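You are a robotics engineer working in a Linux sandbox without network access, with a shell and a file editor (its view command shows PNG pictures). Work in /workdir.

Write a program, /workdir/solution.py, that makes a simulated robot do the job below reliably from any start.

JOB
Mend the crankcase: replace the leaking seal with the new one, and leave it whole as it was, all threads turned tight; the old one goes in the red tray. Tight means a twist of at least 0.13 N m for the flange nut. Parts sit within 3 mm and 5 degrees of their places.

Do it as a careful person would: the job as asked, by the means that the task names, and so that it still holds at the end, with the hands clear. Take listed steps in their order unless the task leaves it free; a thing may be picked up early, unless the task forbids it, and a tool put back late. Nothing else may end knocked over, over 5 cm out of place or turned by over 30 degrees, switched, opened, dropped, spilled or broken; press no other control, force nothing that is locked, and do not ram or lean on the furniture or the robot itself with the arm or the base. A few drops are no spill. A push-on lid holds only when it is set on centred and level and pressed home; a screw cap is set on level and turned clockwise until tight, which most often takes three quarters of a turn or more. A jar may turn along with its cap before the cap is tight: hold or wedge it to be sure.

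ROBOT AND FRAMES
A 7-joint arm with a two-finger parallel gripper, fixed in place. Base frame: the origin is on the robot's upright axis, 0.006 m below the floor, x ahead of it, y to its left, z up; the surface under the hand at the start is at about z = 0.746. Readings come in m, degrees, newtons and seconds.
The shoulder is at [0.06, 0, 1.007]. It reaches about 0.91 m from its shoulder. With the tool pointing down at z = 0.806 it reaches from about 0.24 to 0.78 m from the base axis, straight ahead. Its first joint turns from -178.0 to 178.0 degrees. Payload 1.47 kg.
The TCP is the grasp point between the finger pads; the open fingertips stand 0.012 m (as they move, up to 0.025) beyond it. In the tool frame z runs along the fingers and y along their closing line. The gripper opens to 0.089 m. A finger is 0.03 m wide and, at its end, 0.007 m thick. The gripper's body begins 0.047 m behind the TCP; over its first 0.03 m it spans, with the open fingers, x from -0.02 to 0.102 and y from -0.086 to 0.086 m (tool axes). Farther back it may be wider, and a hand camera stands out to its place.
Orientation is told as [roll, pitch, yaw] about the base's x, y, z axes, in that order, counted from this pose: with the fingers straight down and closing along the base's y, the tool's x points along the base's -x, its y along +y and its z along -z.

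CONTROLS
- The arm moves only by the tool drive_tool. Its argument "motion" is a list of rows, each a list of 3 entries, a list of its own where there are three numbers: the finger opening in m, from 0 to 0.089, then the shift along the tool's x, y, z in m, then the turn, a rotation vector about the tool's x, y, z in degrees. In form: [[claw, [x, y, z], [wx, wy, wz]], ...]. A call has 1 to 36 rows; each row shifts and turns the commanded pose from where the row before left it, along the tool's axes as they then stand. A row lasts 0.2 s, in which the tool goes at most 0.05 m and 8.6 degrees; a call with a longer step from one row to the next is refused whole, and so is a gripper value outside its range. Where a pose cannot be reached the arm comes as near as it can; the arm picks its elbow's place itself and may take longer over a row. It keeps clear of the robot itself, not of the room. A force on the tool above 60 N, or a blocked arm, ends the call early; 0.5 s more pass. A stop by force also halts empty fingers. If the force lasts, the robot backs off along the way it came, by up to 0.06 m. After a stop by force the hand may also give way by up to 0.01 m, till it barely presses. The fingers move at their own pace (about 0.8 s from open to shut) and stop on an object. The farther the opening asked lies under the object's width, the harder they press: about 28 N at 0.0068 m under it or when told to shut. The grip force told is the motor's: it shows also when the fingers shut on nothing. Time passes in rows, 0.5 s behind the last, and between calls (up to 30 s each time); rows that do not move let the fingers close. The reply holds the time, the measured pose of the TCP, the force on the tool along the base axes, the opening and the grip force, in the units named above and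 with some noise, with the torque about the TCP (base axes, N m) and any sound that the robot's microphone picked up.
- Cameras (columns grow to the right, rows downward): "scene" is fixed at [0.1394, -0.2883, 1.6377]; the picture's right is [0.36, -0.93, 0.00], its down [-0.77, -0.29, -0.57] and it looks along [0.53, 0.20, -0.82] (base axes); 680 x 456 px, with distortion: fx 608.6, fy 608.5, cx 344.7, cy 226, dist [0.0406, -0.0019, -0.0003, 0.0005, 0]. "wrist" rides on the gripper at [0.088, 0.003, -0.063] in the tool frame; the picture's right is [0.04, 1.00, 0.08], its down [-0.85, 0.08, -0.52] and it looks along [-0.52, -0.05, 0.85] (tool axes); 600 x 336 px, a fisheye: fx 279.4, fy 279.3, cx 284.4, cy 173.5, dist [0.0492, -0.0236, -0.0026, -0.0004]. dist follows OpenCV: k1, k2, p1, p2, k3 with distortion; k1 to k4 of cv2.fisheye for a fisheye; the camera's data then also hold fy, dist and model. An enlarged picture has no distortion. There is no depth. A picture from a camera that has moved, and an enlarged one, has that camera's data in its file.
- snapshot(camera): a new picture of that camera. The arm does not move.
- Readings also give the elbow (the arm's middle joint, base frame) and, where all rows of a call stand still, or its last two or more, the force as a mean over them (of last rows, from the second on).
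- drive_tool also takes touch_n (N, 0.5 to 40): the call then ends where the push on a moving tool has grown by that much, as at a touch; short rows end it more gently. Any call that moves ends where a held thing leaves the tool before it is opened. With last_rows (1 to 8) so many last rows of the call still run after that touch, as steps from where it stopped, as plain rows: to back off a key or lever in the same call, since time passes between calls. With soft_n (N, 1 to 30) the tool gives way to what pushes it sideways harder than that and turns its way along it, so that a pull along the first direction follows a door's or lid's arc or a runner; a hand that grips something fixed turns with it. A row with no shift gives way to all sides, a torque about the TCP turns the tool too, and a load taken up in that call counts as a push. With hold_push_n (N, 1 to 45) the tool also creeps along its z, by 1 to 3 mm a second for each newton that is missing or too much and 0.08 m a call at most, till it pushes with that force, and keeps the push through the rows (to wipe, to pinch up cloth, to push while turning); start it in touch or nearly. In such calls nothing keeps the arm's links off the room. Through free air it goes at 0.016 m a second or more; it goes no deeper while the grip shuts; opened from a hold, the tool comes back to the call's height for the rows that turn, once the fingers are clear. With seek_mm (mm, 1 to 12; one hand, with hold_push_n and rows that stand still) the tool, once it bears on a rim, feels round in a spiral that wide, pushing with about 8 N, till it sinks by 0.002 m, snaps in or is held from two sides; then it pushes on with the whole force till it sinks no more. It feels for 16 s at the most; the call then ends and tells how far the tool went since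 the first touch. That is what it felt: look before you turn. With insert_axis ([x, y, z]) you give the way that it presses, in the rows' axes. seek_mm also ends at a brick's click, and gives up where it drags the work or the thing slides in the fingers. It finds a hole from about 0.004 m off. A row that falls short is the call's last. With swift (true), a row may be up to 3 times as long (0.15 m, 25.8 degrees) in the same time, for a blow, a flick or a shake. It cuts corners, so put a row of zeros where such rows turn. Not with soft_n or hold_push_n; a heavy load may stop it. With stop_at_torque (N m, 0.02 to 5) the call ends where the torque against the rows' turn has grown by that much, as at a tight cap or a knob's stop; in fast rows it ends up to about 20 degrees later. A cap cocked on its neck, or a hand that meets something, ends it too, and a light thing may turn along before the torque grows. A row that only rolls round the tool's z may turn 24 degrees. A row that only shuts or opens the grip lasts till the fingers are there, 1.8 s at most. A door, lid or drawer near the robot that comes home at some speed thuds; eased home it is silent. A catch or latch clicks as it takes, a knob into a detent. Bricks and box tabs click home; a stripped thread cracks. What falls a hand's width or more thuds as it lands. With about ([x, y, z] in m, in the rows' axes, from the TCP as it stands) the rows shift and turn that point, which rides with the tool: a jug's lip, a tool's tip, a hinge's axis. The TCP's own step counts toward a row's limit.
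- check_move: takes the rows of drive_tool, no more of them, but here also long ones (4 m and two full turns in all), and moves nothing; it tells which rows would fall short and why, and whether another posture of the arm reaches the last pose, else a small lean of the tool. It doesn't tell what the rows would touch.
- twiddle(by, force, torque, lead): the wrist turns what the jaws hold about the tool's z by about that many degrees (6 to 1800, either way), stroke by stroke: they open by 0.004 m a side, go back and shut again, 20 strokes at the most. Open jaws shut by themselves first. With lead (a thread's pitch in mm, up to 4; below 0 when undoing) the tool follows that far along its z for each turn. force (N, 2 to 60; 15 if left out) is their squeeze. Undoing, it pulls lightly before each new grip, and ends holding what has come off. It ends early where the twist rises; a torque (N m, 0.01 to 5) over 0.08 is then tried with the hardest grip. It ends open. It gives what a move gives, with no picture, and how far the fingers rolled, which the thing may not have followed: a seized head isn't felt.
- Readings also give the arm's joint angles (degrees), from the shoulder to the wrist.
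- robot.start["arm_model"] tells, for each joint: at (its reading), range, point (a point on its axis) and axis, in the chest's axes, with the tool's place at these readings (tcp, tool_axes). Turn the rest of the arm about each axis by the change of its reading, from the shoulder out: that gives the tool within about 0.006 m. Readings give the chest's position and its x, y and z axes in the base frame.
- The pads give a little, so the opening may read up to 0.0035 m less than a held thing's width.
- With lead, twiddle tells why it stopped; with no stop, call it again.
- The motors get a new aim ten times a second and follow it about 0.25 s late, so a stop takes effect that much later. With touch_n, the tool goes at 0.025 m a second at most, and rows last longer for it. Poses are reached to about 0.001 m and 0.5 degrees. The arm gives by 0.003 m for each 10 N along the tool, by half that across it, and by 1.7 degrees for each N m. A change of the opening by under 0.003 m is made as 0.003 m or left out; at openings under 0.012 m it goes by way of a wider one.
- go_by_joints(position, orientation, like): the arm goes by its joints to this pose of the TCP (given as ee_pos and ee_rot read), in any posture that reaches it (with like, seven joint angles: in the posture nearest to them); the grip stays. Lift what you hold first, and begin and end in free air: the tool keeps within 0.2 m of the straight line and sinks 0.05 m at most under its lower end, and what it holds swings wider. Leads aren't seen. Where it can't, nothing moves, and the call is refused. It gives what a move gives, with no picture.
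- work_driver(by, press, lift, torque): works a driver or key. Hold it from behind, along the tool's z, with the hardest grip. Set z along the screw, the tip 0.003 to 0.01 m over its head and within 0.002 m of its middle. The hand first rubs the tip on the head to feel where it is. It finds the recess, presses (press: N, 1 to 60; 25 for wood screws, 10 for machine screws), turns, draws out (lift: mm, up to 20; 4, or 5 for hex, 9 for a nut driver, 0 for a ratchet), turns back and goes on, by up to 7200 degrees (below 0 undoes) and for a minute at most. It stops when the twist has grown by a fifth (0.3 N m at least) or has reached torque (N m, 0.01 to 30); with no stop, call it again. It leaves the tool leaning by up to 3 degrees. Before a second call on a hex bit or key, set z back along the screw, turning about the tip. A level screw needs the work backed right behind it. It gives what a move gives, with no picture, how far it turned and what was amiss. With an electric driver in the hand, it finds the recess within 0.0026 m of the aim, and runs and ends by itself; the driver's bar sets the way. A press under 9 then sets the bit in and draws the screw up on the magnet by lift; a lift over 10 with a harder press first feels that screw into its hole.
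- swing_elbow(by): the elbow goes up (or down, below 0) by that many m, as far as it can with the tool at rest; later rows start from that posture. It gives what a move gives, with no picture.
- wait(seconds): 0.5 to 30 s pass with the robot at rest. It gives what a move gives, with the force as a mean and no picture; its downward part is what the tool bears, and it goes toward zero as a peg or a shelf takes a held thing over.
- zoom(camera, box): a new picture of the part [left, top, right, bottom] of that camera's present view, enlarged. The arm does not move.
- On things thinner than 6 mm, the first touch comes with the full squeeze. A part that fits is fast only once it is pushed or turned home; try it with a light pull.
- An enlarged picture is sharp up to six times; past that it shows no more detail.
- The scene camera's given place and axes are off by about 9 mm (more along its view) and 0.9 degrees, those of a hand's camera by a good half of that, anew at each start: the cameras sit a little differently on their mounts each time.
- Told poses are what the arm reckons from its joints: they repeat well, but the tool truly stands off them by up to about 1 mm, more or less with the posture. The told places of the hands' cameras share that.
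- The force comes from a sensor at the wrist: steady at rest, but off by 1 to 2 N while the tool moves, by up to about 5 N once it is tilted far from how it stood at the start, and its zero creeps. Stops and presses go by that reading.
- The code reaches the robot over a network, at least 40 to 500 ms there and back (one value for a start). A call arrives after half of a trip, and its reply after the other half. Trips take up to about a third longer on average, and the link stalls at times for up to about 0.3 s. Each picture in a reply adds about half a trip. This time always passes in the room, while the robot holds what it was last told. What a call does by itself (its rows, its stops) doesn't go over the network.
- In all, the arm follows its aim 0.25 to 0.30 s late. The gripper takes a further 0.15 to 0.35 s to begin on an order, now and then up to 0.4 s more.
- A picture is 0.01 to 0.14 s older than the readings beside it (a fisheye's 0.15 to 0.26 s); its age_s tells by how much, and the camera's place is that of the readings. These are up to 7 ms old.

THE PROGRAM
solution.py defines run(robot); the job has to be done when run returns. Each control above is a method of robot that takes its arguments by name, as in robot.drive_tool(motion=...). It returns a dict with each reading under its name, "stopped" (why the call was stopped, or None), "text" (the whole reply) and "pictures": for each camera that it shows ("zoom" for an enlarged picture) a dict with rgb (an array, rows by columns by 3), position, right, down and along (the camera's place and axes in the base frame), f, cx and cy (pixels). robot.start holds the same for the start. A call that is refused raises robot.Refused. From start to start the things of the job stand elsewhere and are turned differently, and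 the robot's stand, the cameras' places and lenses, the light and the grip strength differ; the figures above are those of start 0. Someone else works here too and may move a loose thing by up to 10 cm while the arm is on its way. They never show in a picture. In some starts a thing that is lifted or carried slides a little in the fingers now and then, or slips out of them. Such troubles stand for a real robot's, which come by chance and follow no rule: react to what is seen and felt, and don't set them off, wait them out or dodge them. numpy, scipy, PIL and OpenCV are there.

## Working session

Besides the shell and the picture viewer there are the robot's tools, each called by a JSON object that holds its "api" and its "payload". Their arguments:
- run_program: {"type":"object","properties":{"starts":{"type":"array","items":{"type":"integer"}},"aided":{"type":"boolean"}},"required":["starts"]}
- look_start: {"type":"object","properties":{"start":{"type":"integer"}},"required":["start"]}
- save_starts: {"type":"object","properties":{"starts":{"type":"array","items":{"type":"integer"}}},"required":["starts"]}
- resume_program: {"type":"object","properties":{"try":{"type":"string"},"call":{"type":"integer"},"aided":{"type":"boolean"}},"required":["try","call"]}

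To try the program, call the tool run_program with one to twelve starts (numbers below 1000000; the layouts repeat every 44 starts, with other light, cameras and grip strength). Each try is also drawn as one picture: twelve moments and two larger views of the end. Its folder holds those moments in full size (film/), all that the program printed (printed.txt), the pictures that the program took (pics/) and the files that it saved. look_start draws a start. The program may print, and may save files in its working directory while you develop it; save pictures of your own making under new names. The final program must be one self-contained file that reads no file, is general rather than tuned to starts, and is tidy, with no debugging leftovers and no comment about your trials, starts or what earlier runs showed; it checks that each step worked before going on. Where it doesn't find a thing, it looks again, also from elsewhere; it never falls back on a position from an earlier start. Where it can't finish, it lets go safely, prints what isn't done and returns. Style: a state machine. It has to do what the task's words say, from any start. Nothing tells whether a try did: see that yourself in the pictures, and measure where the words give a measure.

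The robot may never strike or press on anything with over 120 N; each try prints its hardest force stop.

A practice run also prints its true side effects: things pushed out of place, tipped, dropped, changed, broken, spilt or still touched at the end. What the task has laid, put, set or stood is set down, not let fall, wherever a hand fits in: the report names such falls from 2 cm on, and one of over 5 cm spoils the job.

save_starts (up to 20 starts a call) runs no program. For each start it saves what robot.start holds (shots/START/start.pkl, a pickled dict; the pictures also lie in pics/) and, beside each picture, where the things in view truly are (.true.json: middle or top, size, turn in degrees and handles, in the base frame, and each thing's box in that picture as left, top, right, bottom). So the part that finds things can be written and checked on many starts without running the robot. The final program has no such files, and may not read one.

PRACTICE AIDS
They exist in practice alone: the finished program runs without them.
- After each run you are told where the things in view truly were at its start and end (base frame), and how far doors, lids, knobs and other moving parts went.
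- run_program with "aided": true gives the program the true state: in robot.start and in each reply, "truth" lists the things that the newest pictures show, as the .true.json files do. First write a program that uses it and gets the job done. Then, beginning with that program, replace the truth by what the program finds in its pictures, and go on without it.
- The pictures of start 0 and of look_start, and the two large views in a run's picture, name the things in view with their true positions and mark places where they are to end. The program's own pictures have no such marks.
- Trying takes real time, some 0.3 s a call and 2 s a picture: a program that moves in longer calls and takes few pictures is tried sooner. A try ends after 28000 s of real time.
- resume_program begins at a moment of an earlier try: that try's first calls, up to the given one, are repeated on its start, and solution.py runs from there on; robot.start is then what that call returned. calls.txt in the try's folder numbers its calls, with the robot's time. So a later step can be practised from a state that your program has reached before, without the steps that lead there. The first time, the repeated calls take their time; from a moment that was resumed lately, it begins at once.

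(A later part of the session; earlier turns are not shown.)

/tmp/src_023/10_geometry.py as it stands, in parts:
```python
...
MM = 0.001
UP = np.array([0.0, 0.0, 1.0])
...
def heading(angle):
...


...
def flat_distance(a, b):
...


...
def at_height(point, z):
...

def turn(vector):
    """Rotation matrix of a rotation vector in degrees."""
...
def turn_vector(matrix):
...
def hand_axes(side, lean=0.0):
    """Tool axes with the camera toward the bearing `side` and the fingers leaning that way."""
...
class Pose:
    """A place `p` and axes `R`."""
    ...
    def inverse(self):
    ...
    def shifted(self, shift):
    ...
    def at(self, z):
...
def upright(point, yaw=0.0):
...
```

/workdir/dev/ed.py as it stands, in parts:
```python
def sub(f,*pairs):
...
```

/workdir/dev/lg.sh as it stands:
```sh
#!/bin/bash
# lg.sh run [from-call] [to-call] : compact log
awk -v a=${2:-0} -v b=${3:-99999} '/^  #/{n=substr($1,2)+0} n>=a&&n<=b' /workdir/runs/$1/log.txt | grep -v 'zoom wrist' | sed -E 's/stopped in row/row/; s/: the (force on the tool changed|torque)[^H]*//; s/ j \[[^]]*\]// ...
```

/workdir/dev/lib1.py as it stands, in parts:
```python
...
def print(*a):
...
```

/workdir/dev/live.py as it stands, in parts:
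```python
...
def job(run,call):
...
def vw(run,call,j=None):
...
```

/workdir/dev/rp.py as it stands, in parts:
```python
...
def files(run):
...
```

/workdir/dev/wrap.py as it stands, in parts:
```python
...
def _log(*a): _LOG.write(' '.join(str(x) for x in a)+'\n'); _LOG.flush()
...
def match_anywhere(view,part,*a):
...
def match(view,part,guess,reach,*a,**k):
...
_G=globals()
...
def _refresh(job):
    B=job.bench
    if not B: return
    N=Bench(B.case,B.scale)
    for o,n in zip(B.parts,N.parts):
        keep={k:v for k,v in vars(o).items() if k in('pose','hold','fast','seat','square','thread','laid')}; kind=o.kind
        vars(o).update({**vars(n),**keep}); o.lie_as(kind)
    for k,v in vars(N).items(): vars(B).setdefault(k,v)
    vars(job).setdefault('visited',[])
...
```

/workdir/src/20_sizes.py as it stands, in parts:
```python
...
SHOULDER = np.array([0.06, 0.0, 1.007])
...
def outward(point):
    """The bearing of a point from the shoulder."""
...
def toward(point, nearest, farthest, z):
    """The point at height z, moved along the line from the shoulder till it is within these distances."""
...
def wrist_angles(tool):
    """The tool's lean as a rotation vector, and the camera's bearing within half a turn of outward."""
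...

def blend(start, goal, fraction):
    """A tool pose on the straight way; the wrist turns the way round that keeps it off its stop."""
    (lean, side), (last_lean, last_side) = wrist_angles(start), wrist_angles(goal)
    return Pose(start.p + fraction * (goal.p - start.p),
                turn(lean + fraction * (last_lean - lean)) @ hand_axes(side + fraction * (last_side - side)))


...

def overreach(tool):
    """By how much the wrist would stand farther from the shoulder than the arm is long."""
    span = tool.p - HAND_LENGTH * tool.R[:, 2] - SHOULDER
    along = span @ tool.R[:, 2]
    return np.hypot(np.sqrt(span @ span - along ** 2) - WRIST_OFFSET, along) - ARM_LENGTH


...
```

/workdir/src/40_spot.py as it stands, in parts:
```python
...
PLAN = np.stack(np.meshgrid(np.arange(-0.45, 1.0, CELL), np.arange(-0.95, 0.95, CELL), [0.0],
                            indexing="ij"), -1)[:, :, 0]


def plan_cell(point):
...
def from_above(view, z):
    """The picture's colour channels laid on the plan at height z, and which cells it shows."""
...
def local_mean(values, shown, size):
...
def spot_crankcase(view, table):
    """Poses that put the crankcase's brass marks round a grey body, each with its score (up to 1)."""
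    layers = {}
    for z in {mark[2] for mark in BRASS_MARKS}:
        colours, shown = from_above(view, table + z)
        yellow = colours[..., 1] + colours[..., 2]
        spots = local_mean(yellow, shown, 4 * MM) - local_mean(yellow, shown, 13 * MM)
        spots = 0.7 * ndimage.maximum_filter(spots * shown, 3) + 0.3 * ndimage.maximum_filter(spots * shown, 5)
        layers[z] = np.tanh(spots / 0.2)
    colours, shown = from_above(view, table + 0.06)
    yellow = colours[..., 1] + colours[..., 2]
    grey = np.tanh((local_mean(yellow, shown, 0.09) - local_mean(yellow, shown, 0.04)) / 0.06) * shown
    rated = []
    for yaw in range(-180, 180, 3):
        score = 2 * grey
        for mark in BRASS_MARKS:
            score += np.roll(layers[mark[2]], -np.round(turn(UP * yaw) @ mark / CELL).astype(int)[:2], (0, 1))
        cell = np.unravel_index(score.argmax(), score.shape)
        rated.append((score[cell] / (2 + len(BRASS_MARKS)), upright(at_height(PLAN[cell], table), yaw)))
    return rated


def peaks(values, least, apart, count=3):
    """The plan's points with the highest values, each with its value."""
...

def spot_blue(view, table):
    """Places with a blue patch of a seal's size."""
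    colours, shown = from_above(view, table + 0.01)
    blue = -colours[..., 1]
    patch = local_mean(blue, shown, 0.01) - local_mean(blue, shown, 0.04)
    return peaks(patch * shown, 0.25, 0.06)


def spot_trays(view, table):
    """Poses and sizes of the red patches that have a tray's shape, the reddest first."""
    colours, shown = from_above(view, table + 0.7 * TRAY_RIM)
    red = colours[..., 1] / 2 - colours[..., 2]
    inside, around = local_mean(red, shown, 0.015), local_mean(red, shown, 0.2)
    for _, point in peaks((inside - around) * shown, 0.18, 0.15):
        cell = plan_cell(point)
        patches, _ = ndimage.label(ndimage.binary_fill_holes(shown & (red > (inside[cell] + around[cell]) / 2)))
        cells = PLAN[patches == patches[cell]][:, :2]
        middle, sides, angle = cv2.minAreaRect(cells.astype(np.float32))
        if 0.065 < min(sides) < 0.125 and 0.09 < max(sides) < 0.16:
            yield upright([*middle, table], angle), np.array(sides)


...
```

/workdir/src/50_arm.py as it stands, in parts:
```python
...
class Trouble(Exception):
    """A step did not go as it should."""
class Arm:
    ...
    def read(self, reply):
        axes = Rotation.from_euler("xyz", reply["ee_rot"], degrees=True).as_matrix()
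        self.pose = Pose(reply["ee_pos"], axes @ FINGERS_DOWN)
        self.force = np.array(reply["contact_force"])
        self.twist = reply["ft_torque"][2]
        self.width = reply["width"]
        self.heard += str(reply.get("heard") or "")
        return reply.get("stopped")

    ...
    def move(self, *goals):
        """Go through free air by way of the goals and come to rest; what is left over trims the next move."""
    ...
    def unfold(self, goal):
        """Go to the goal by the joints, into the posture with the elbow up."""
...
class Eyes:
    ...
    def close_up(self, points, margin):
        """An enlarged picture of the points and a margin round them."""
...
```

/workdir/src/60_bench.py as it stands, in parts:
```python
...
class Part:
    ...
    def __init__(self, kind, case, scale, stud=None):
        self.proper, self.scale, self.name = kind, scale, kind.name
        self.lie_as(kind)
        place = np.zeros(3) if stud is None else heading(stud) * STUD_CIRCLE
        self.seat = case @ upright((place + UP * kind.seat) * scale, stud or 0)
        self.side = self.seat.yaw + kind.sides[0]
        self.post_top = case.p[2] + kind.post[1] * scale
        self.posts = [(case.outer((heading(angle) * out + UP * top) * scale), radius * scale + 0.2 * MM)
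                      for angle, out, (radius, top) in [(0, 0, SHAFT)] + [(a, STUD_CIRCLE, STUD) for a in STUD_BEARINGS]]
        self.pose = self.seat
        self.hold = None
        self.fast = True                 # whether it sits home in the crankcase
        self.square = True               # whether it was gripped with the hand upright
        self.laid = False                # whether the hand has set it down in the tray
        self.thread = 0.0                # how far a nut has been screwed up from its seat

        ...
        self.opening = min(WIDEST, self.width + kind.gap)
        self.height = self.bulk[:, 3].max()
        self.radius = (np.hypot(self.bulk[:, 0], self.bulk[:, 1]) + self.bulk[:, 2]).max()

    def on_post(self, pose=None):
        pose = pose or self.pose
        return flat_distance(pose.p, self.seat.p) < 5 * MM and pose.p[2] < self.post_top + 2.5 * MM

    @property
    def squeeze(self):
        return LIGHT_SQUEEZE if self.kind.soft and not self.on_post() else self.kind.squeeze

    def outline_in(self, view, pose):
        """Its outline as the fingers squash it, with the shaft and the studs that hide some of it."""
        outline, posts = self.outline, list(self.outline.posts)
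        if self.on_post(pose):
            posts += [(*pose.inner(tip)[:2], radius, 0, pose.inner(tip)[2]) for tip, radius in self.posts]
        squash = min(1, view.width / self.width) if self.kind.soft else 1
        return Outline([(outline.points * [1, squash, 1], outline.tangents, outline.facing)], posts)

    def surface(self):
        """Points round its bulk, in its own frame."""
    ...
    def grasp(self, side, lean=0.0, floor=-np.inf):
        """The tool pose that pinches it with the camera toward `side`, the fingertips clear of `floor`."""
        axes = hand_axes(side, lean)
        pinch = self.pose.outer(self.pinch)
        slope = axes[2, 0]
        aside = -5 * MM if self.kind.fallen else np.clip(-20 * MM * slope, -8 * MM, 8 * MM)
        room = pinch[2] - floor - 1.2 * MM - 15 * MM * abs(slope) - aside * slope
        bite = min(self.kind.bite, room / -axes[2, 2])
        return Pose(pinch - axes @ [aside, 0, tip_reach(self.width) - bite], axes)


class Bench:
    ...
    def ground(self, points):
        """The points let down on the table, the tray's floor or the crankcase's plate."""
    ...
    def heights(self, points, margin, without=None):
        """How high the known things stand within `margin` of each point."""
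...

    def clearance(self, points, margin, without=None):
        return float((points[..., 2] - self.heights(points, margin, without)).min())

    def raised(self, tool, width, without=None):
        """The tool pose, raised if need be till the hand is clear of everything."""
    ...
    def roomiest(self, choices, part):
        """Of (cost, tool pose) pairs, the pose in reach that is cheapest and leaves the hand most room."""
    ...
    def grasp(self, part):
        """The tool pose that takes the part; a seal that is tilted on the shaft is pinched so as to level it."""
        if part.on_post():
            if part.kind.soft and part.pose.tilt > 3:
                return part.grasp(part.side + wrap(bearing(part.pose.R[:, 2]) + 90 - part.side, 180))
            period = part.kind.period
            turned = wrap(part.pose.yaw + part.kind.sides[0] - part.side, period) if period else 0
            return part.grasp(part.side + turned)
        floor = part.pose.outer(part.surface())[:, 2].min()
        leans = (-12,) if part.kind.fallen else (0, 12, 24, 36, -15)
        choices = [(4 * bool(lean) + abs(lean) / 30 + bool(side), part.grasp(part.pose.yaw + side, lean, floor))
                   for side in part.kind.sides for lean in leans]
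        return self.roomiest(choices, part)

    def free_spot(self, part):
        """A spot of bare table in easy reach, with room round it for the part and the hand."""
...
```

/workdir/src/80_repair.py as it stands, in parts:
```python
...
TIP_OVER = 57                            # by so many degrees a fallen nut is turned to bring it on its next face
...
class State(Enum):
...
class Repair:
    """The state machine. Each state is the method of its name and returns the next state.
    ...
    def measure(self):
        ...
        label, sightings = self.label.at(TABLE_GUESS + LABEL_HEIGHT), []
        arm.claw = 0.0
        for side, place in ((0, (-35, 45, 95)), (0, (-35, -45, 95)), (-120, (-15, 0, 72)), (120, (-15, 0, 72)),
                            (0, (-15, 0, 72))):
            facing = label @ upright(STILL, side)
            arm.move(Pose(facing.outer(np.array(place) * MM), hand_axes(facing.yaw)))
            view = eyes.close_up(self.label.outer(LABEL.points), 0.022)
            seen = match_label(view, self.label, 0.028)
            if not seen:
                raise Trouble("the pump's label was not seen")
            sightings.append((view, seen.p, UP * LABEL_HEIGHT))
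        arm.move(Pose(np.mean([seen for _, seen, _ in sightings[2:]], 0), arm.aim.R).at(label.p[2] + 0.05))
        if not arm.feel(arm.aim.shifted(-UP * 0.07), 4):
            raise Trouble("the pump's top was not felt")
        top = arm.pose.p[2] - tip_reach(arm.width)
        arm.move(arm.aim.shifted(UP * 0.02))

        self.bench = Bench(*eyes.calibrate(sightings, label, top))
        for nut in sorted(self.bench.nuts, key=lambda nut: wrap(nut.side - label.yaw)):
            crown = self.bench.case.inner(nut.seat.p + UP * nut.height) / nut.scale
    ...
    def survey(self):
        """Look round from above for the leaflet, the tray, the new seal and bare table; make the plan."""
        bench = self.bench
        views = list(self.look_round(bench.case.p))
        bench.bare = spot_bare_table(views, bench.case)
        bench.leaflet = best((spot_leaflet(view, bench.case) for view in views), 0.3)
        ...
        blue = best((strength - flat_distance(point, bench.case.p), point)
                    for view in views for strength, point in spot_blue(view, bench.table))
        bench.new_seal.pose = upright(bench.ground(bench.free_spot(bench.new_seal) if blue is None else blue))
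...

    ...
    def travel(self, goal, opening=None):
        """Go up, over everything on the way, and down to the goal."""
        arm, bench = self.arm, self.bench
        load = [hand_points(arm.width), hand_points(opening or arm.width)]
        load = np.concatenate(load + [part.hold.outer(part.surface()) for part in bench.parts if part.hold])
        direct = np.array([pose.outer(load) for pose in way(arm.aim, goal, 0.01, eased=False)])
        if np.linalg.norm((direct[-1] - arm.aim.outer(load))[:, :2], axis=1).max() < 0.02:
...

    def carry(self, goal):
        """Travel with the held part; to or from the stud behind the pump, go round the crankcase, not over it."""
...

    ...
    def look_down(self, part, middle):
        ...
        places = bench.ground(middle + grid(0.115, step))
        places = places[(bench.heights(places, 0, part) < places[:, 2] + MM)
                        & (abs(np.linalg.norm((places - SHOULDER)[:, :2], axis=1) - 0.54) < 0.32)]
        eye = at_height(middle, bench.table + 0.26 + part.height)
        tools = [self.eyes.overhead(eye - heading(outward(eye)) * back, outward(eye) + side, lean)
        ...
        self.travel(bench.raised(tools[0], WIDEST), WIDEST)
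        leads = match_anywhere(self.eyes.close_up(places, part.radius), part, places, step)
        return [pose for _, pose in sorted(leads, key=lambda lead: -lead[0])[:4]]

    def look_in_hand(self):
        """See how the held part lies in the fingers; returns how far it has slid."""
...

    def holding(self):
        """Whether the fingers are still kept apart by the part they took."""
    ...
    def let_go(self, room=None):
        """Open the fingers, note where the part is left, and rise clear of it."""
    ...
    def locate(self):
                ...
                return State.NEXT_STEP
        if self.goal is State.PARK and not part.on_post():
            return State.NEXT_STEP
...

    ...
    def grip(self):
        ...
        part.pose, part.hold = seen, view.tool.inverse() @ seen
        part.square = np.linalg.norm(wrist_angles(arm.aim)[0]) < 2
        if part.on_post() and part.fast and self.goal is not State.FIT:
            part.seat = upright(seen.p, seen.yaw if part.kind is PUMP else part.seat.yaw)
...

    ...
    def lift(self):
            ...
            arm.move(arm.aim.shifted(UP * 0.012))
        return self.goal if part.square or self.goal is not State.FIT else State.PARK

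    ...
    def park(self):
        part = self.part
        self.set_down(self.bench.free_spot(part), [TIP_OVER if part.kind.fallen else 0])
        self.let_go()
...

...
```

```bash
cd /workdir && dev/lg.sh 030_start110 274 282 | cut -c1-150; echo; dev/lg.sh 030_start112 346 356 | cut -c1-150; dev/lg.sh 030_start112 389 394 | cut -c1-150; echo; dev/lg.sh 030_start108 79 84 | cut -c1-150; echo; dev/lg.sh 030_start105 106 118 | grep -v "^ #" | cut -c1-150; grep -n "HEARD" runs/030_start105/log.txt | sed -E 's/ drive.*HEARD//' | tr '\n' ' '; dev/lg.sh 030_start112 284 297 | grep -A1 -B2 "left the" | cut -c1-150
```

```text
 #274 t960 3 [393.9,-74.2,790.7] [0.1,-0.1,105.0] F [-0.1,0.3,-0.6] T -0.01 w 39.1 2.7
STATE FIT new seal FIT call 274 t 960.1
 #275 t965 19 [548.6,-287.9,934.0] [0.0,-0.5,166.4] F [0.0,0.5,-0.6] T -0.01 w 44.9 0.0
 #276 t967 2 [548.6,-287.8,934.0] [0.0,-0.5,166.4] F [0.0,0.4,-0.5] T -0.01 w 38.1 0.1
 #277 snapshot scene
 #278 snapshot wrist
DROP new seal FIT from [1.0,0.0,155.0] to ([149.0,78.0,13.0],'tilt',19,'moved',167)
TROUBLE injected drop
STATE RECOVER new seal FIT call 278 t 966.7
STATE PARK new seal FIT call 278 t 966.7
 #279 t974 25 [393.2,-74.1,796.6] [0.0,0.1,165.1] F [0.2,0.5,-0.4] T 0.0 w 38.1 0.0
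 held new seal score [0.09] d None None true [711.0,-247.0] foot 0.747 tilt 19 yaw -25.0
TROUBLE the new seal is no longer seen in the fingers
STATE RECOVER new seal FIT call 280 t 973.7
STATE PARK new seal FIT call 280 t 973.7
 #281 t976 3 [393.3,-74.1,796.7] [0.0,0.1,165.1] F [0.3,0.4,-0.2] T 0.0 w 38.1 0.0
 held new seal score [0.08] d None None true [711.0,-247.0] foot 0.747 tilt 19 yaw -25.0
TROUBLE the new seal is no longer seen in the fingers
STATE RECOVER new seal FIT call 282 t 976.5
STATE PARK new seal FIT call 282 t 976.5

 #346 t1043 3 [591.5,337.1,793.1] [-0.1,-0.4,-135.0] F [0.7,0.7,-0.1] T 0.0 w 53.8 0.1
 match new seal score [0.97] guess [591.6,337.4,732.7] -> ([592.4,338.4,732.7],0.0,0) true [592.0,338.0] foot 0.733 tilt 0 yaw 135.0
STATE GRIP new seal FIT call 347 t 1043.4
 #348 t1045 3 [592.4,338.5,792.3] [0.2,0.0,-135.0] F [0.5,0.7,0.0] T 0.01 w 53.8 0.0
 #349 t1047 7 {'touch': 7} [593.7,339.1,764.7] [-0.3,0.4,-135.0] F [-0.1,-0.2,4.5] T 0.04 w 54.1 0.9
 #350 t1050 2 [594.0,340.5,767.4] [-0.3,0.3,-135.0] F [0.5,0.3,0.6] T 0.0 w 34.9 16.9 STOP row 2: the held thing left the tool; the commanded pose is 
TROUBLE the part slipped out of the fingers
STATE RECOVER new seal FIT call 350 t 1050.2
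 #351 t1052 2 [593.8,340.8,767.1] [-0.2,0.3,-134.9] F [0.7,0.6,-0.1] T 0.01 w 53.8 0.1
 #352 t1053 3 [593.9,340.6,793.0] [-0.2,0.3,-134.9] F [0.6,0.5,-0.2] T 0.01 w 53.8 0.0
STATE LOCATE new seal FIT call 352 t 1052.7
 #353 t1054 3 [592.3,338.3,792.6] [0.2,0.0,-134.9] F [0.4,0.9,-0.2] T 0.01 w 53.8 0.0
 match new seal score [0.97] guess [592.4,338.4,732.7] -> ([592.0,339.1,732.7],0.0,0) true [592.0,339.0] foot 0.733 tilt 0 yaw 136.0
STATE GRIP new seal FIT call 354 t 1054.2
 #355 t1058 10 [592.1,339.4,792.8] [0.0,-0.1,-120.2] F [0.4,0.5,-0.1] T 0.01 w 53.8 0.0
 #356 t1060 7 {'touch': 7} [593.1,340.1,765.0] [-0.1,0.1,-120.2] F [0.0,1.0,3.9] T 0.01 w 54.1 0.6
 #389 t1121 3 [638.5,131.0,905.4] [0.0,-0.2,-167.4] F [0.2,0.4,-0.1] T 0.02 w 53.1 0.1
 match new seal score [0.67] guess [638.7,131.5,804.2] -> ([635.4,130.0,804.2],12.7,0)
STATE GRIP new seal FIT call 390 t 1121.4
 #391 t1123 3 [635.4,130.6,906.5] [0.0,-0.2,-167.4] F [0.1,0.4,-0.2] T 0.01 w 53.1 0.1
 #392 t1127 15 {'touch': 7} [635.3,130.0,832.9] [0.0,0.3,-167.4] F [0.2,0.7,-0.1] T 0.02 w 53.1 0.0
 #393 t1128 2 [635.0,130.5,832.7] [0.0,0.2,-167.3] F [0.6,-0.6,-0.1] T 0.3 w 49.6 28.0
TROUBLE the fingers did not shut on the new seal
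STATE RECOVER new seal FIT call 393 t 1128.1
 #394 t1130 2 [635.3,129.9,832.7] [0.0,0.2,-167.3] F [0.2,0.3,-0.3] T 0.01 w 53.8 0.0

 #79 t291 16 [405.8,-132.9,916.1] [0.2,19.8,157.7] F [-0.2,-0.1,-0.1] T 0.01 w 88.9 0.1
 anywhere nut [] true [459.0,-160.0] foot 0.734 tilt 93 yaw -169.0
 #81 t301 33 [305.5,-224.5,916.6] [-0.2,20.1,-74.6] F [-0.1,-0.8,-0.1] T 0.0 w 88.9 0.1
 anywhere nut [] true [459.0,-160.0] foot 0.734 tilt 93 yaw -169.0
 #83 t312 36 [417.3,-279.2,915.4] [0.0,19.8,140.7] F [0.1,-0.3,0.3] T 0.0 w 88.9 0.1
 #84 t313 1 [417.3,-279.1,915.4] [0.0,19.8,140.7] F [-0.2,-0.5,0.2] T 0.02 w 88.9 0.1

DROP nut PARK from [-79.0,89.0,119.0] to ([-134.0,124.0,7.0],'tilt',101,'moved',65)
TROUBLE injected drop
STATE RECOVER nut PARK call 106 t 442.3
STATE SEARCH nut PARK call 108 t 446.6
 anywhere nut [(0.51,[578.0,-51.0,755.0]),(0.48,[524.0,-45.0,743.0])] true [522.0,-47.0] foot 0.738 tilt 101 yaw 123.0
 match nut score [0.41] guess [578.4,-51.3,755.3] -> None true [522.0,-47.0] foot 0.738 tilt 101 yaw 123.0
 match nut score [0.81] guess [524.4,-45.4,743.0] -> ([522.1,-46.6,743.0],38.8,0) SIDE true [522.0,-47.0] foot 0.738 tilt 101 yaw 123.0
STATE LOCATE nut PARK call 115 t 478.0
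 match nut score [0.85] guess [524.4,-45.4,743.0] -> ([522.3,-47.2,743.0],39.1,0) SIDE true [522.0,-47.0] foot 0.738 tilt 101 yaw 123.0
STATE NEXT_STEP nut PARK call 117 t 488.5
STATE LOCATE nut PARK call 117 t 488.5
135:  #103 t441 thud 215:  #156 t676 thud 299:  #205 t786 thud, thud, thud, thud 355:  #237 t881 pop  #285 t938 3 [639.4,420.9,801.6] [0.0,36.1,135.2] F [0.4,0.7,-0.6] T -0.05 w 52.8 0.0
 #286 t940 7 {'touch': 7} [638.8,421.7,766.9] [0.0,36.1,134.6] F [0.3,0.6,-0.7] T -0.05 w 52.8 0.0
 #287 t942 2 [638.8,421.6,767.1] [0.0,36.1,134.6] F [0.3,0.5,-0.6] T -0.04 w 46.1 1.5 STOP row 2: the held thing left the tool; the commanded pose is 
TROUBLE the part slipped out of the fingers
```

```bash
cd /workdir && (dev/lg.sh 029_start82 234 243; echo; dev/lg.sh 029_start100 248 254; echo; dev/lg.sh 029_start95 250 251;  dev/lg.sh 029_start102 269 270) | grep -v "^STATE\|^TROUB" | sed -E 's/; the commanded.*//' | cut -c1-140; for r in runs/02[69]_*; do awk '/^STATE/{s=$2" "$3" "$4} s=="LIFT new seal" && /^  #/{match($0,/ w [0-9.]+ [0-9.]+/); printf "%s |", substr($0,RSTART,RLENGTH)} /scale/{printf "w0 %.1f:", $NF*38.7}' $r/log.txt; echo; done
```

```text
 #234 t765 36 [527.9,-242.1,930.6] [0.0,-0.1,163.1] F [-0.4,-0.4,0.2] T 0.01 w 37.6 1.7
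 #235 t767 7 [524.6,-241.9,921.0] [0.0,-0.1,167.1] F [-0.4,-0.5,0.0] T 0.02 w 37.6 1.3
 held new seal score [0.84] d ([-0.1,0.13,0.2],[-0.6,1.5,0.0]) [525.8,-241.9,891.0] true [526.0,-240.0] foot 0.891 tilt 0 yaw 35.0
 #237 t769 3 [524.7,-241.9,921.0] [0.0,-0.1,167.6] F [-0.3,-0.5,0.0] T 0.02 w 37.6 1.4
 #238 t771 3 [524.0,-242.4,920.8] [0.0,-0.1,167.6] F [-0.5,-0.7,0.0] T 0.01 w 37.6 1.3
 #239 t772 3 [525.3,-242.7,920.8] [0.0,-0.1,167.1] F [-0.2,-0.8,0.1] T 0.01 w 37.6 1.3
 #240 t775 36 {'touch': 15} [524.6,-241.1,914.8] [-0.4,-0.2,179.5] F [-0.2,-0.9,0.4] T 0.01 w 37.2 0.2 STOP row 11: the held thing left the 
 #241 t776 31 {'touch': 5} [524.8,-241.1,911.4] [-0.3,-0.2,179.5] F [-0.9,0.5,1.3] T 0.01 w 36.8 0.0 STOP row 5
 #242 t778 2 [525.6,-240.4,911.3] [-0.3,-0.2,179.5] F [-0.1,-0.5,0.2] T 0.02 w 52.0 0.1
 #243 t779 3 [525.4,-240.6,929.3] [-0.3,-0.2,179.5] F [-0.1,-0.6,0.0] T 0.01 w 52.0 0.0

 #248 t934 3 [651.9,-343.5,773.2] [0.1,0.0,-179.6] F [-0.6,-0.9,-0.2] T 0.01 w 36.3 2.1
 #249 t939 19 [540.9,-173.7,899.8] [0.1,-0.2,174.4] F [-0.5,-0.8,0.0] T 0.0 w 36.3 2.6
 held new seal score [0.9] d ([-0.09,-0.13,-0.57],[0.1,1.4,0.0]) [541.8,-173.9,871.5] true [540.0,-175.0] foot 0.87 tilt 0 yaw -105.0
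 #251 t942 3 [540.9,-173.7,899.8] [0.1,-0.2,174.4] F [-0.4,-0.9,0.1] T 0.0 w 36.3 2.2
 #252 t947 36 {'touch': 15} [541.6,-173.9,887.9] [-0.1,-0.1,-177.3] F [-0.1,-1.2,0.0] T 0.0 w 36.3 1.7 STOP row 20: the held thing left the 
 #253 t950 28 {'touch': 5} [542.0,-174.2,871.0] [-0.1,-0.1,-177.5] F [-0.2,-0.6,0.0] T 0.0 w 37.4 3.3 STOP row 12
 #254 t952 2 [542.0,-174.2,871.1] [-0.1,-0.1,-177.5] F [-0.5,-0.8,0.2] T 0.0 w 50.7 0.0

 #250 t871 7 {'touch': 7} [292.7,-580.6,772.1] [0.0,-0.2,-179.7] F [0.4,0.4,-0.2] T 0.01 w 51.9 0.2
 #251 t873 2 [291.7,-580.7,772.2] [-0.1,0.0,-179.9] F [0.3,0.2,0.1] T 0.01 w 45.5 1.4 STOP row 2: the held thing left the tool
 #269 t946 7 {'touch': 7} [375.2,112.4,777.5] [0.0,-0.1,-179.8] F [-1.7,-0.4,-0.2] T 0.0 w 50.0 0.1
 #270 t949 2 [375.1,112.4,777.7] [0.0,-0.1,-179.8] F [-1.6,-0.5,-0.3] T 0.0 w 36.4 3.8 STOP row 2: the held thing left the tool
w0 37.3: w 36.0 3.1 | w 36.5 2.5 |
w0 39.6: w 38.2 4.1 |
w0 40.1: w 38.8 3.6 | w 38.5 1.9 |
w0 38.5: w 37.2 2.5 |
w0 37.6: w 35.6 3.4 | w 35.6 3.5 |
w0 39.8: w 38.4 2.9 |
w0 38.0: w 36.7 3.0 |
w0 37.5: w 36.5 3.4 | w 36.5 2.8 |
w0 39.0: w 36.9 2.7 |
w0 39.5: w 38.0 3.4 | w 38.0 2.6 |
w0 37.4: w 35.9 2.1 |
w0 40.2: w 38.4 2.8 | w 38.4 2.8 |
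w0 38.1: w 36.3 2.1 |
w0 40.3: w 38.0 2.5 | w 38.0 3.3 |
w0 37.3: w 36.0 3.5 | w 35.6 3.9 |
w0 37.3: w 36.1 2.8 |
w0 37.5: w 36.5 3.3 | w 37.2 0.1 | w 35.5 2.3 |
w0 39.2: w 37.6 1.9 | w 40.4 7.8 |
w0 39.6: w 38.1 3.0 |
w0 38.2: w 36.7 2.0 |
w0 37.3: w 36.4 2.9 |
w0 39.2: w 37.6 3.4 |
w0 38.2: w 36.7 2.3 |
w0 38.1: w 36.4 2.7 |
```

```bash
cd /workdir && python3 - <<'E'
import sys; sys.path.insert(0,'dev')
from ed import sub
sub('20_sizes.py',
('def blend(','def overreach'),
'''def round_shoulder(tool):
    """The tool's bearing and distance from the shoulder, its height, the camera's bearing, and the lean."""
    lean, side = wrist_angles(tool)
    return np.array([outward(tool.p), flat_distance(tool.p, SHOULDER), tool.p[2], side, *lean])


def blend(start, goal, fraction):
    """A tool pose on the way round the shoulder; the wrist turns the way that keeps it off its stop."""
    angle, distance, z, side, *lean = (1 - fraction) * round_shoulder(start) + fraction * round_shoulder(goal)
    return Pose(at_height(SHOULDER + heading(angle) * distance, z), turn(lean) @ hand_axes(side))


def way(start, goal, step, eased=True):
    """Tool poses from start to goal, one for each row of a move."""
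    first, last = round_shoulder(start), round_shoulder(goal)
    swing, stretch, rise, roll, *lean = last - first
    length = np.linalg.norm([np.radians(swing) * max(first[1], last[1]), stretch, rise])
    count = max(length / step, (np.linalg.norm(lean) + abs(roll)) / 8) * (1.5 if eased else 1)
    fractions = np.linspace(0, 1, int(count) + 2)[1:]
    return [blend(start, goal, f * f * (3 - 2 * f) if eased else f) for f in fractions]


''')
sub('50_arm.py',
'''        self.width = reply["width"]
''','''        self.width, self.grip_force = reply["width"], reply["gripper_force"]
        self.swivel = reply["joint angles"][2]
''')
sub('40_spot.py',
('def spot_blue','def spot_trays'),
'''def spot_patches(view, z, tint, size, least):
    """Places at height z with a patch of that tint and size, each with its strength."""
    colours, shown = from_above(view, z)
    patch = local_mean(colours @ tint, shown, size) - local_mean(colours @ tint, shown, 4 * size)
    return peaks(patch * shown, least, 6 * size, 8)


''',
'''                            indexing="ij"), -1)[:, :, 0]
''','''                            indexing="ij"), -1)[:, :, 0]
BRASS, BLUE, RED = np.array([(0, 1, 1), (0, -1, 0), (0, 0.5, -1)], np.float32)    # weights of the colour channels
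''',
'''        yellow = colours[..., 1] + colours[..., 2]
        spots''','''        yellow = colours @ BRASS
        spots''',
'''    yellow = colours[..., 1] + colours[..., 2]
    grey''','''    yellow = colours @ BRASS
    grey''',
'red = colours[..., 1] / 2 - colours[..., 2]','red = colours @ RED')
sub('60_bench.py',
'''        self.square = True               # whether it was gripped with the hand upright
''','',
'''    def outline_in(''','''    @property
    def slant(self):
        """By how many degrees the fingers that hold it lean toward the camera's side when it is level."""
        return np.degrees(np.arcsin(self.hold.R[0, 2]))

    def outline_in(''',
'aside = -5 * MM if self.kind.fallen else np.clip','aside = -5 * MM if self.kind.fallen and lean < 0 else np.clip',
('        leans = (-12,) if','        return self.roomiest(choices'),
'''        wanted = -12 if part.kind.fallen else 0
        choices = [(4 * (lean != wanted) + abs(lean) / 30 + bool(side), part.grasp(part.pose.yaw + side, lean, floor))
                   for side in part.kind.sides for lean in range(-12, 37, 12)]
''')
sub('80_repair.py',
'spot_blue(view, bench.table))','spot_patches(view, bench.table + 0.01, BLUE, 0.01, 0.25))',
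'''        arm, bench = self.arm, self.bench
        load = [''','''        arm, bench = self.arm, self.bench
        if abs(arm.swivel) > (90 if self.holding() else 40):
            self.raise_elbow()
        load = [''',
'''    def carry(self''','''    def raise_elbow(self):
        """Rise high over the bench and bring the elbow, which has wandered to one side, back up."""
        place = toward(self.arm.aim.p, 0.45, 0.45, self.bench.table + 0.33)
        self.arm.move(self.arm.aim.at(place[2]))
        self.arm.unfold(Pose(place, hand_axes(outward(place))))

    def carry(self''',
('        leads = match_anywhere(self.eyes','    def look_in_hand'),
'''        view = self.eyes.close_up(places, part.radius)
        leads = match_anywhere(view, part, places, step)
        if part.proper is NUT:
            leads += [(0.55, upright(bench.ground(point)))
                      for _, point in spot_patches(view, bench.table + 0.012, BRASS, 4 * MM, 0.12)
                      if bench.heights(point, 5 * MM, part) < bench.table + 0.015]
        return [pose for _, pose in sorted(leads, key=lambda lead: -lead[0])[:4]]

''',
'''        if not seen:
            raise Trouble(f"the {part.name} is no longer seen''','''        if not seen:
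            if self.arm.grip_force < 0.8:
                self.let_go()
            raise Trouble(f"the {part.name} is no longer seen''',
'if self.goal is State.PARK and not part.on_post():','if self.goal is State.PARK and not part.on_post() and not part.kind.fallen:',
'''        part.square = np.linalg.norm(wrist_angles(arm.aim)[0]) < 2
''','',
'return self.goal if part.square or self.goal is not State.FIT else State.PARK',
'''awry = part.kind.fallen or abs(part.slant) > 2
        return State.PARK if awry and self.goal is State.FIT else self.goal''',
'[TIP_OVER if part.kind.fallen else 0]','[TIP_OVER if part.kind.fallen and part.slant < -6 else 0]')
E
cd dev && cat > t_brass.py <<'E'
from live import *
for run,call,c in [('030_start108',80,(459,-160)),('030_start108',82,(459,-160)),('030_start105',110,(522,-47)),('030_start111',81,(727,-347)),('030_start110',82,(410,-426)),('028_start83',195,(273,-338)),('028_start78',129,(458,45)),('028_start85',163,(606,-47)),('026_start77',458,(404,-85)),('030_start107',119,(331,-277)),('029_start103',85,(446,-119)),('029_start97',77,(0,0)),('029_start94',494,(0,0))]:
    j=job(run,call); fs=files(run); call=min(k for k in fs if k>=call and 'zoom' in fs[k]); v=vw(run,call,j); B=j.bench; part=j.part
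    print(run,call,c,[(round(float(s),2),(p[:2]*1e3).round().astype(int).tolist()) for s,p in spot_patches(v,B.table+0.012,BRASS,4*MM,0.08) if B.heights(p,5*MM,part)<B.table+0.015])
E
python3 t_brass.py
```

```text
030_start108 80 (459, -160) [(0.36, [462, -161]), (0.11, [507, -41]), (0.11, [528, -47]), (0.09, [591, -95])]
030_start108 82 (459, -160) [(0.17, [237, -53]), (0.13, [162, -164]), (0.1, [243, -188])]
030_start105 110 (522, -47) [(0.42, [525, -47]), (0.35, [474, -107]), (0.28, [468, -224]), (0.22, [438, -221]), (0.17, [498, -224]), (0.14, [483, -197])]
030_start111 81 (727, -347) [(0.37, [726, -347]), (0.18, [684, -215]), (0.14, [657, -215]), (0.11, [699, -263]), (0.1, [633, -209]), (0.1, [585, -209])]
030_start110 82 (410, -426) [(0.16, [408, -425])]
028_start83 195 (273, -338) [(0.46, [273, -338]), (0.1, [222, -272]), (0.09, [132, -230])]
028_start78 130 (458, 45) [(0.13, [429, 190]), (0.11, [489, 187]), (0.08, [537, 61])]
028_start85 163 (606, -47) [(0.42, [606, -50]), (0.4, [474, -80]), (0.23, [732, 79]), (0.19, [585, -77]), (0.17, [585, -170])]
026_start77 458 (404, -85) [(0.55, [405, -89]), (0.26, [450, -113])]
030_start107 119 (331, -277) [(0.1, [285, -410]), (0.1, [276, -374]), (0.1, [288, -389]), (0.09, [249, -374]), (0.09, [336, -284])]
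029_start103 85 (446, -119) [(0.11, [450, -128])]
029_start97 77 (0, 0) []
029_start94 494 (0, 0) [(0.62, [621, -218]), (0.39, [486, -146]), (0.12, [582, -233]), (0.11, [537, -62]), (0.1, [537, -89])]
```

```bash
cd /workdir && python3 - <<'E'
import sys; sys.path.insert(0,'dev')
from ed import sub
sub('80_repair.py',
('            leads += [(0.55, upright','        return [pose for _, pose in sorted(leads'),
'''            leads += [(FAIR_FIT + strength, upright(bench.ground(point)))
                      for strength, point in spot_patches(view, bench.table + 0.012, BRASS, 4 * MM, 0.12)
                      if bench.vacant(point, 5 * MM, part)]
''',
('        places = places[(bench.heights','        eye = at_height(middle'),
'''        out = np.linalg.norm((places - SHOULDER)[:, :2], axis=1)
        places = places[bench.vacant(places, 0, part) & (out > 0.22) & (out < 0.86)]
''')
sub('60_bench.py','''    def clearance(self''','''    def vacant(self, points, margin, without):
        return self.heights(points, margin, without) < self.ground(points)[..., 2] + MM

    def clearance(self''')
E
cat > dev/inject_nut.py <<'E'
import random
_G['_tips']={}
_park=Repair.park
def park(s,_park=_park,random=random):
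    part=s.part
    if part.proper is NUT and not part.kind.fallen and _tips.setdefault(id(part),0)<1:
        _tips[id(part)]+=1
        spot=s.bench.free_spot(part); lean=random.choice([62,66,70]); h=random.choice([0.03,0.045,0.06])
        s.carry(Pose(spot+UP*0.2,hand_axes(outward(spot))))
        tool=Pose(spot,hand_axes(outward(spot)+random.choice([-100,100]),lean))
        tool=s.bench.raised(tool.shifted(UP*h-tool.R@part.hold.p),0.022)
        s.travel(tool); s.let_go()
        s.robot.snapshot(camera='wrist'); _log('DROP',lean,h,[(t['centre'],t['tilt']) for t in _RB.truth if t['name']=='flange nut' and flat_distance(t['centre'],spot)<0.1])
        s.raise_elbow()
        return State.LOCATE
    return _park(s)
Repair.park=park
E
sed -i "s/,'square','thread'/,'thread'/" dev/wrap.py
python3 dev/build.py dev "len(job.troubles)>5 or (job.part and job.part.name=='spacer')" "" "" "$(cat dev/inject_nut.py)"; cd dev; python3 - <<'E'
from live import *
import random
w=0
for i in range(3000):
    P=[Pose(at_height(SHOULDER+heading(a:=random.uniform(-110,70))*random.uniform(.25,.8),random.uniform(.75,1.1)),hand_axes(a+random.uniform(-160,160),random.choice([0,0,20,36,55,-12]))) for _ in range(2)]
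    W=[P[0]]+way(*P,0.04)
    S=[a.inverse()@b for a,b in zip(W,W[1:])]
    w=np.maximum(w,[max(np.linalg.norm(s.p) for s in S),max(np.linalg.norm(turn_vector(s.R)) for s in S),np.linalg.norm(W[-1].p-P[1].p),abs(W[-1].R-P[1].R).max()])
    if i>300: break
print(w)
E
```

```text
[3.94900236e-02 7.98563881e+00 2.28878340e-16 9.85350690e-13]
```

{"api": "run_program", "payload": {"starts": [114,115,116,117], "aided": true}}

```text
start 114: the program ran to its end; ended at 1059 s after 249 calls; force stops 0; side effects: none; picture: runs/032_start114/film.png
truly, at the start (base frame, m): splash shield middle [0.599, 0.005, 0.82], turned -87.0 degrees; three-legged pump middle [0.621, 0.006, 0.865], turned -87.0 degrees; steel spacer middle [0.687, 0.009, 0.828], turned -87.0 degrees; steel spacer middle [0.552, 0.079, 0.828], turned -87.0 degrees; steel spacer middle [0.559, -0.073, 0.828], turned -87.0 degrees; new seal middle [0.679, -0.152, 0.748], turned 27.0 degrees; flange nut middle [0.687, 0.009, 0.837], turned -87.0 degrees; flange nut middle [0.552, 0.079, 0.837], turned -87.0 degrees; flange nut middle [0.559, -0.073, 0.837], turned -87.0 degrees; red tray top [0.668, 0.295, 0.745], turned -67.0 degrees; peg board middle [0.479, 0.207, 0.748], turned -76.0 degrees
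truly, at the end (base frame, m): splash shield middle [0.599, 0.005, 0.82], turned -87.0 degrees; three-legged pump middle [0.621, 0.006, 0.865], turned -87.0 degrees; steel spacer middle [0.687, 0.009, 0.828], turned -87.0 degrees; steel spacer middle [0.552, 0.079, 0.828], turned -87.0 degrees; steel spacer middle [0.559, -0.073, 0.828], turned -87.0 degrees; new seal middle [0.679, -0.152, 0.748], turned 27.0 degrees; flange nut middle [0.442, 0.007, 0.748], turned -5.0 degrees; flange nut middle [0.552, 0.079, 0.837], turned -87.0 degrees; flange nut middle [0.559, -0.073, 0.837], turned -87.0 degrees; red tray top [0.668, 0.295, 0.745], turned -67.0 degrees; peg board middle [0.479, 0.207, 0.748], turned -76.0 degrees
trouble 246 SEARCH the nut was not found where the hand can take it
Stopped: the nut was not found where the hand can take it. Not done: take off the nut, take off the nut, take off the nut, take off the spacer, take off the spacer, take off the spacer, take off the pump, take off the splash shield, put the leaking seal in the red tray, fit the new seal, fit the splash shield, fit the pump, fit the spacer, fit the spacer, fit the spacer, fit the nut, fit the nut, fit the nut.

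start 115: the program ran to its end; ended at 1590 s after 418 calls; force stops 0; side effects: none; picture: runs/032_start115/film.png
truly, at the start (base frame, m): splash shield middle [0.37, -0.469, 0.813], turned -141.0 degrees; three-legged pump middle [0.384, -0.486, 0.858], turned -141.0 degrees; steel spacer middle [0.424, -0.536, 0.821], turned -141.0 degrees; steel spacer middle [0.401, -0.389, 0.821], turned -141.0 degrees; steel spacer middle [0.285, -0.483, 0.821], turned -141.0 degrees; new seal middle [0.397, -0.646, 0.743], turned 117.0 degrees; flange nut middle [0.424, -0.536, 0.83], turned -141.0 degrees; flange nut middle [0.401, -0.389, 0.83], turned -141.0 degrees; flange nut middle [0.285, -0.483, 0.83], turned -141.0 degrees; red tray top [0.512, -0.616, 0.74], turned 92.0 degrees
truly, at the end (base frame, m): splash shield middle [0.37, -0.469, 0.813], turned -141.0 degrees; three-legged pump middle [0.384, -0.486, 0.858], turned -141.0 degrees; steel spacer middle [0.424, -0.536, 0.821], turned -141.0 degrees; steel spacer middle [0.401, -0.389, 0.821], turned -141.0 degrees; steel spacer middle [0.285, -0.483, 0.821], turned -141.0 degrees; new seal middle [0.397, -0.646, 0.743], turned 117.0 degrees; flange nut middle [0.295, -0.328, 0.741], turned 156.0 degrees; flange nut middle [0.34, -0.26, 0.744], turned 93.0 degrees; flange nut middle [0.236, -0.381, 0.743], turned 23.0 degrees; red tray top [0.512, -0.616, 0.74], turned 92.0 degrees; peg board middle [0.558, -0.251, 0.743], turned -84.0 degrees
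trouble 415 LOCATE the nut does not stay where it is put
Stopped: the nut does not stay where it is put. Not done: take off the nut, take off the spacer, take off the spacer, take off the spacer, take off the pump, take off the splash shield, put the leaking seal in the red tray, fit the new seal, fit the splash shield, fit the pump, fit the spacer, fit the spacer, fit the spacer, fit the nut, fit the nut, fit the nut.

start 116: the program ran to its end; ended at 1100 s after 249 calls; force stops 0; side effects: the hand isn't clear of sc nut1; picture: runs/032_start116/film.png
truly, at the start (base frame, m): splash shield middle [0.555, -0.16, 0.814], turned -96.0 degrees; three-legged pump middle [0.577, -0.163, 0.861], turned -96.0 degrees; steel spacer middle [0.645, -0.17, 0.823], turned -96.0 degrees; steel spacer middle [0.518, -0.077, 0.823], turned -96.0 degrees; steel spacer middle [0.502, -0.234, 0.823], turned -96.0 degrees; new seal middle [0.711, -0.145, 0.74], turned -82.0 degrees; flange nut middle [0.645, -0.17, 0.832], turned -96.0 degrees; flange nut middle [0.518, -0.077, 0.832], turned -96.0 degrees; flange nut middle [0.502, -0.234, 0.832], turned -96.0 degrees; red tray top [0.657, 0.056, 0.737], turned -94.0 degrees; peg board middle [0.507, 0.069, 0.74], turned -98.0 degrees
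truly, at the end (base frame, m): splash shield middle [0.555, -0.16, 0.814], turned -96.0 degrees; three-legged pump middle [0.577, -0.163, 0.861], turned -96.0 degrees; steel spacer middle [0.645, -0.17, 0.823], turned -96.0 degrees; steel spacer middle [0.518, -0.077, 0.823], turned -96.0 degrees; steel spacer middle [0.502, -0.234, 0.823], turned -96.0 degrees; new seal middle [0.711, -0.145, 0.74], turned -82.0 degrees; flange nut middle [0.409, -0.085, 0.738], turned -33.0 degrees; flange nut middle [0.432, -0.008, 0.74], turned 46.0 degrees; flange nut middle [0.502, -0.234, 0.832], turned -96.0 degrees; red tray top [0.657, 0.056, 0.737], turned -94.0 degrees; peg board middle [0.51, 0.069, 0.74], turned -97.0 degrees; red tray middle [0.657, 0.056, 0.744], turned -94.0 degrees; leaflet middle [0.825, 0.102, 0.86], turned -96.0 degrees
trouble 191 GRIP the fingers met something on the way to the nut
trouble 204 GRIP the fingers met something on the way to the nut
trouble 210 GRIP the fingers met something on the way to the nut

start 117: the program ran to its end; ended at 1041 s after 265 calls; force stops 0; side effects: sc nut2 is still touched; picture: runs/032_start117/film.png
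truly, at the start (base frame, m): splash shield middle [0.594, -0.165, 0.824], turned -105.0 degrees; three-legged pump middle [0.615, -0.171, 0.869], turned -105.0 degrees; steel spacer middle [0.678, -0.187, 0.832], turned -105.0 degrees; steel spacer middle [0.571, -0.082, 0.832], turned -105.0 degrees; steel spacer middle [0.533, -0.227, 0.832], turned -105.0 degrees; new seal middle [0.666, -0.34, 0.753], turned 60.0 degrees; flange nut middle [0.678, -0.187, 0.841], turned -105.0 degrees; flange nut middle [0.571, -0.082, 0.841], turned -105.0 degrees; flange nut middle [0.533, -0.227, 0.841], turned -105.0 degrees; red tray top [0.761, -0.013, 0.751], turned -111.0 degrees
truly, at the end (base frame, m): splash shield middle [0.594, -0.165, 0.824], turned -105.0 degrees; three-legged pump middle [0.615, -0.171, 0.869], turned -105.0 degrees; steel spacer middle [0.678, -0.187, 0.832], turned -105.0 degrees; steel spacer middle [0.571, -0.082, 0.832], turned -105.0 degrees; steel spacer middle [0.533, -0.227, 0.832], turned -105.0 degrees; new seal middle [0.666, -0.34, 0.753], turned 60.0 degrees; flange nut middle [0.446, -0.131, 0.752], turned 173.0 degrees; flange nut middle [0.445, -0.111, 0.754], turned 76.0 degrees; flange nut middle [0.431, -0.127, 0.754], turned -139.0 degrees; red tray top [0.761, -0.013, 0.751], turned -111.0 degrees; peg board middle [0.554, 0.108, 0.754], turned -87.0 degrees; red tray middle [0.761, -0.013, 0.758], turned -111.0 degrees
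trouble 211 GRIP the fingers met something on the way to the nut
trouble 220 GRIP the fingers met something on the way to the nut
trouble 232 GRIP the fingers met something on the way to the nut
```

```bash
cd /workdir && cat > dev/story.py <<'E'
"""story.py batch [maxchars]: state letters with the true tilt / seen lie at each look"""
import sys,glob,re
for run in sorted(glob.glob(f'/workdir/runs/{sys.argv[1]}*')):
    out=[];n=0
    for l in open(run+'/log.txt'):
        if m:=re.match(r'  #(\d+)',l): n=int(m[1])
        if n<60: continue
        if l.startswith('STATE'):
            s=l.split()[1]; out.append({'NEXT_STEP':'\n  N','GRIP':f' G{n}','SEARCH':f' S{n}','LIFT':'','UNSCREW':''}.get(s,' '+s[0]))
        if 'go_by' in l: out.append('^')
        if l.startswith('DROP'): out.append('!')
        if l.startswith('TROUBLE'): out.append('<'+l[8:30].strip()+'>')
        if m:=re.match(r'    (match|held) .* score \[(.*?)\].*?(SIDE|DOWN|None)? *(?:true .* tilt (\d+).*)?\(\S+s\)$',l): out.append(f"({m[2][1:]}{(m[3] or 'U')[0]}{m[4]})")
    print(run.split('/')[-1],''.join(out)[:int(sys.argv[2]) if len(sys.argv)>2 else 900])
E
python3 dev/story.py 032
```

```text
032_start114  P!^ L(.35N103) S77(.81S103) L(.78S103) G83(.86U103) P(.87U46) L(.77S103) G95(.86U103) P(.88U46) L(.41N93) S107(.44N93)(.41N93)(.35N93)^(.39N0)(.4N93)(.43N93)(.45N0)(.16N0)(.11N0)(.23N0)(.24N0)^(.3N93)(.27N93)(.17N93)^(.39N0)(.44N0)(.31N0)(.27N0)(.38N0)(.41N0)(.16N0)(.4N0)^(.22N0)^(.42N0)(.4N93)(.25N0)(.41N0)(.4N0)(.49N0)(.43N0)^(.41N0)(.46N0)<the nut was not found> G W
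032_start115  P!^ L(.31N97) S89(.61S97) L(.71S97) G96(.64U97) P(.89U40) L(.98U0) L(.97U0)
  N L(.92U0) G113(.86U0) P!^ L(.09N93) S145(.37N93)(.22N0)(.29N93)(.45N93)(.39N93)(.25N93)(.41N0)(.13N0)(.61S0) L(.22N0) S175(.24N0)(.38N93)(.13N0)(.03N0)(.95U0) L^(.94U0) L(.96U0)
  N L(.93U0) G203(.89U0) P!^ L(.09N97) S236(.39N93)(.68S97) L(.71S97) G245(.53U97) P(.74U97) L(.6S97) G258(.57U97) P(.74U97) L(.6S97) G270(.57U97) P(.75U97) L(.6S97) G282(.56U96) P(.75U97) L(.6S97) G294(.61U97) P(.75U97) L(.6S97) G306(.56U97) P(.75U97) L(.55S97) G318(.57U97) P(.76U97) L(.56S97) G330(.57U97) P(.76U97) L^(.64S97) G345(.55U96) P(.76U97) L(.61S97) G357(.58U97) P(.76U97) L(.82S101) G369(.72U101) P(.78U102) L(.59S97) G381(.61U97) P(.79U97) L(.63S97) G393(.53U97) P(.76U97) L(.62S97) G405(.57U97) P(.76U97) L<the nut does not stay> G W
032_start116  P!^ L(.12N97) S101(.48N97)(.61S97) L(.62S97) L^(.53N97) S114(.62S97) L(.6S97) G120^(.57U97) P(.83U40) L(.97U0) L(.95U0)
  N L(.92U0) G140(.81U0) P!^ L(.09N97) S176(.58S97) L(.54N97) S182(.64S97) L(.61S97) G188<the fingers met someth> R L(.54N97) S195(.64S97) L(.61S97) G201<the fingers met someth> R L(.57S97) G208<the fingers met someth> R L(.53N97) S214(.65S97) L(.55S97) G220<the fingers met someth> R L(.54N97) S227(.65S97) L(.61S97) G233<the fingers met someth> R L(.54N97) S240(.65S97) L(.62S97) G246<the fingers met someth> R
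032_start117  P!^ L(.11N97) S92(.62S97) L(.67S97) G99^(.56U97) P(.91U40) L(.94U0) L(.94U0)
  N L(.93U0) G118(.87U0) P!^ L(.07N94) S152(.41N94)(.79U0) L(.79U0) L(.88U0)
  N L(.92U0) G166(.84U0) P!^ L(.06N0) S200(.72S97) L^(.76S97) G209<the fingers met someth> R L^(.71S97) G218<the fingers met someth> R L^(.66S97) G227^<the fingers met someth> R L^(.71S97) G239^<the fingers met someth> R L^(.7S97) G251<the fingers met someth> R L^(.71S97) G260^<the fingers met someth> R
```

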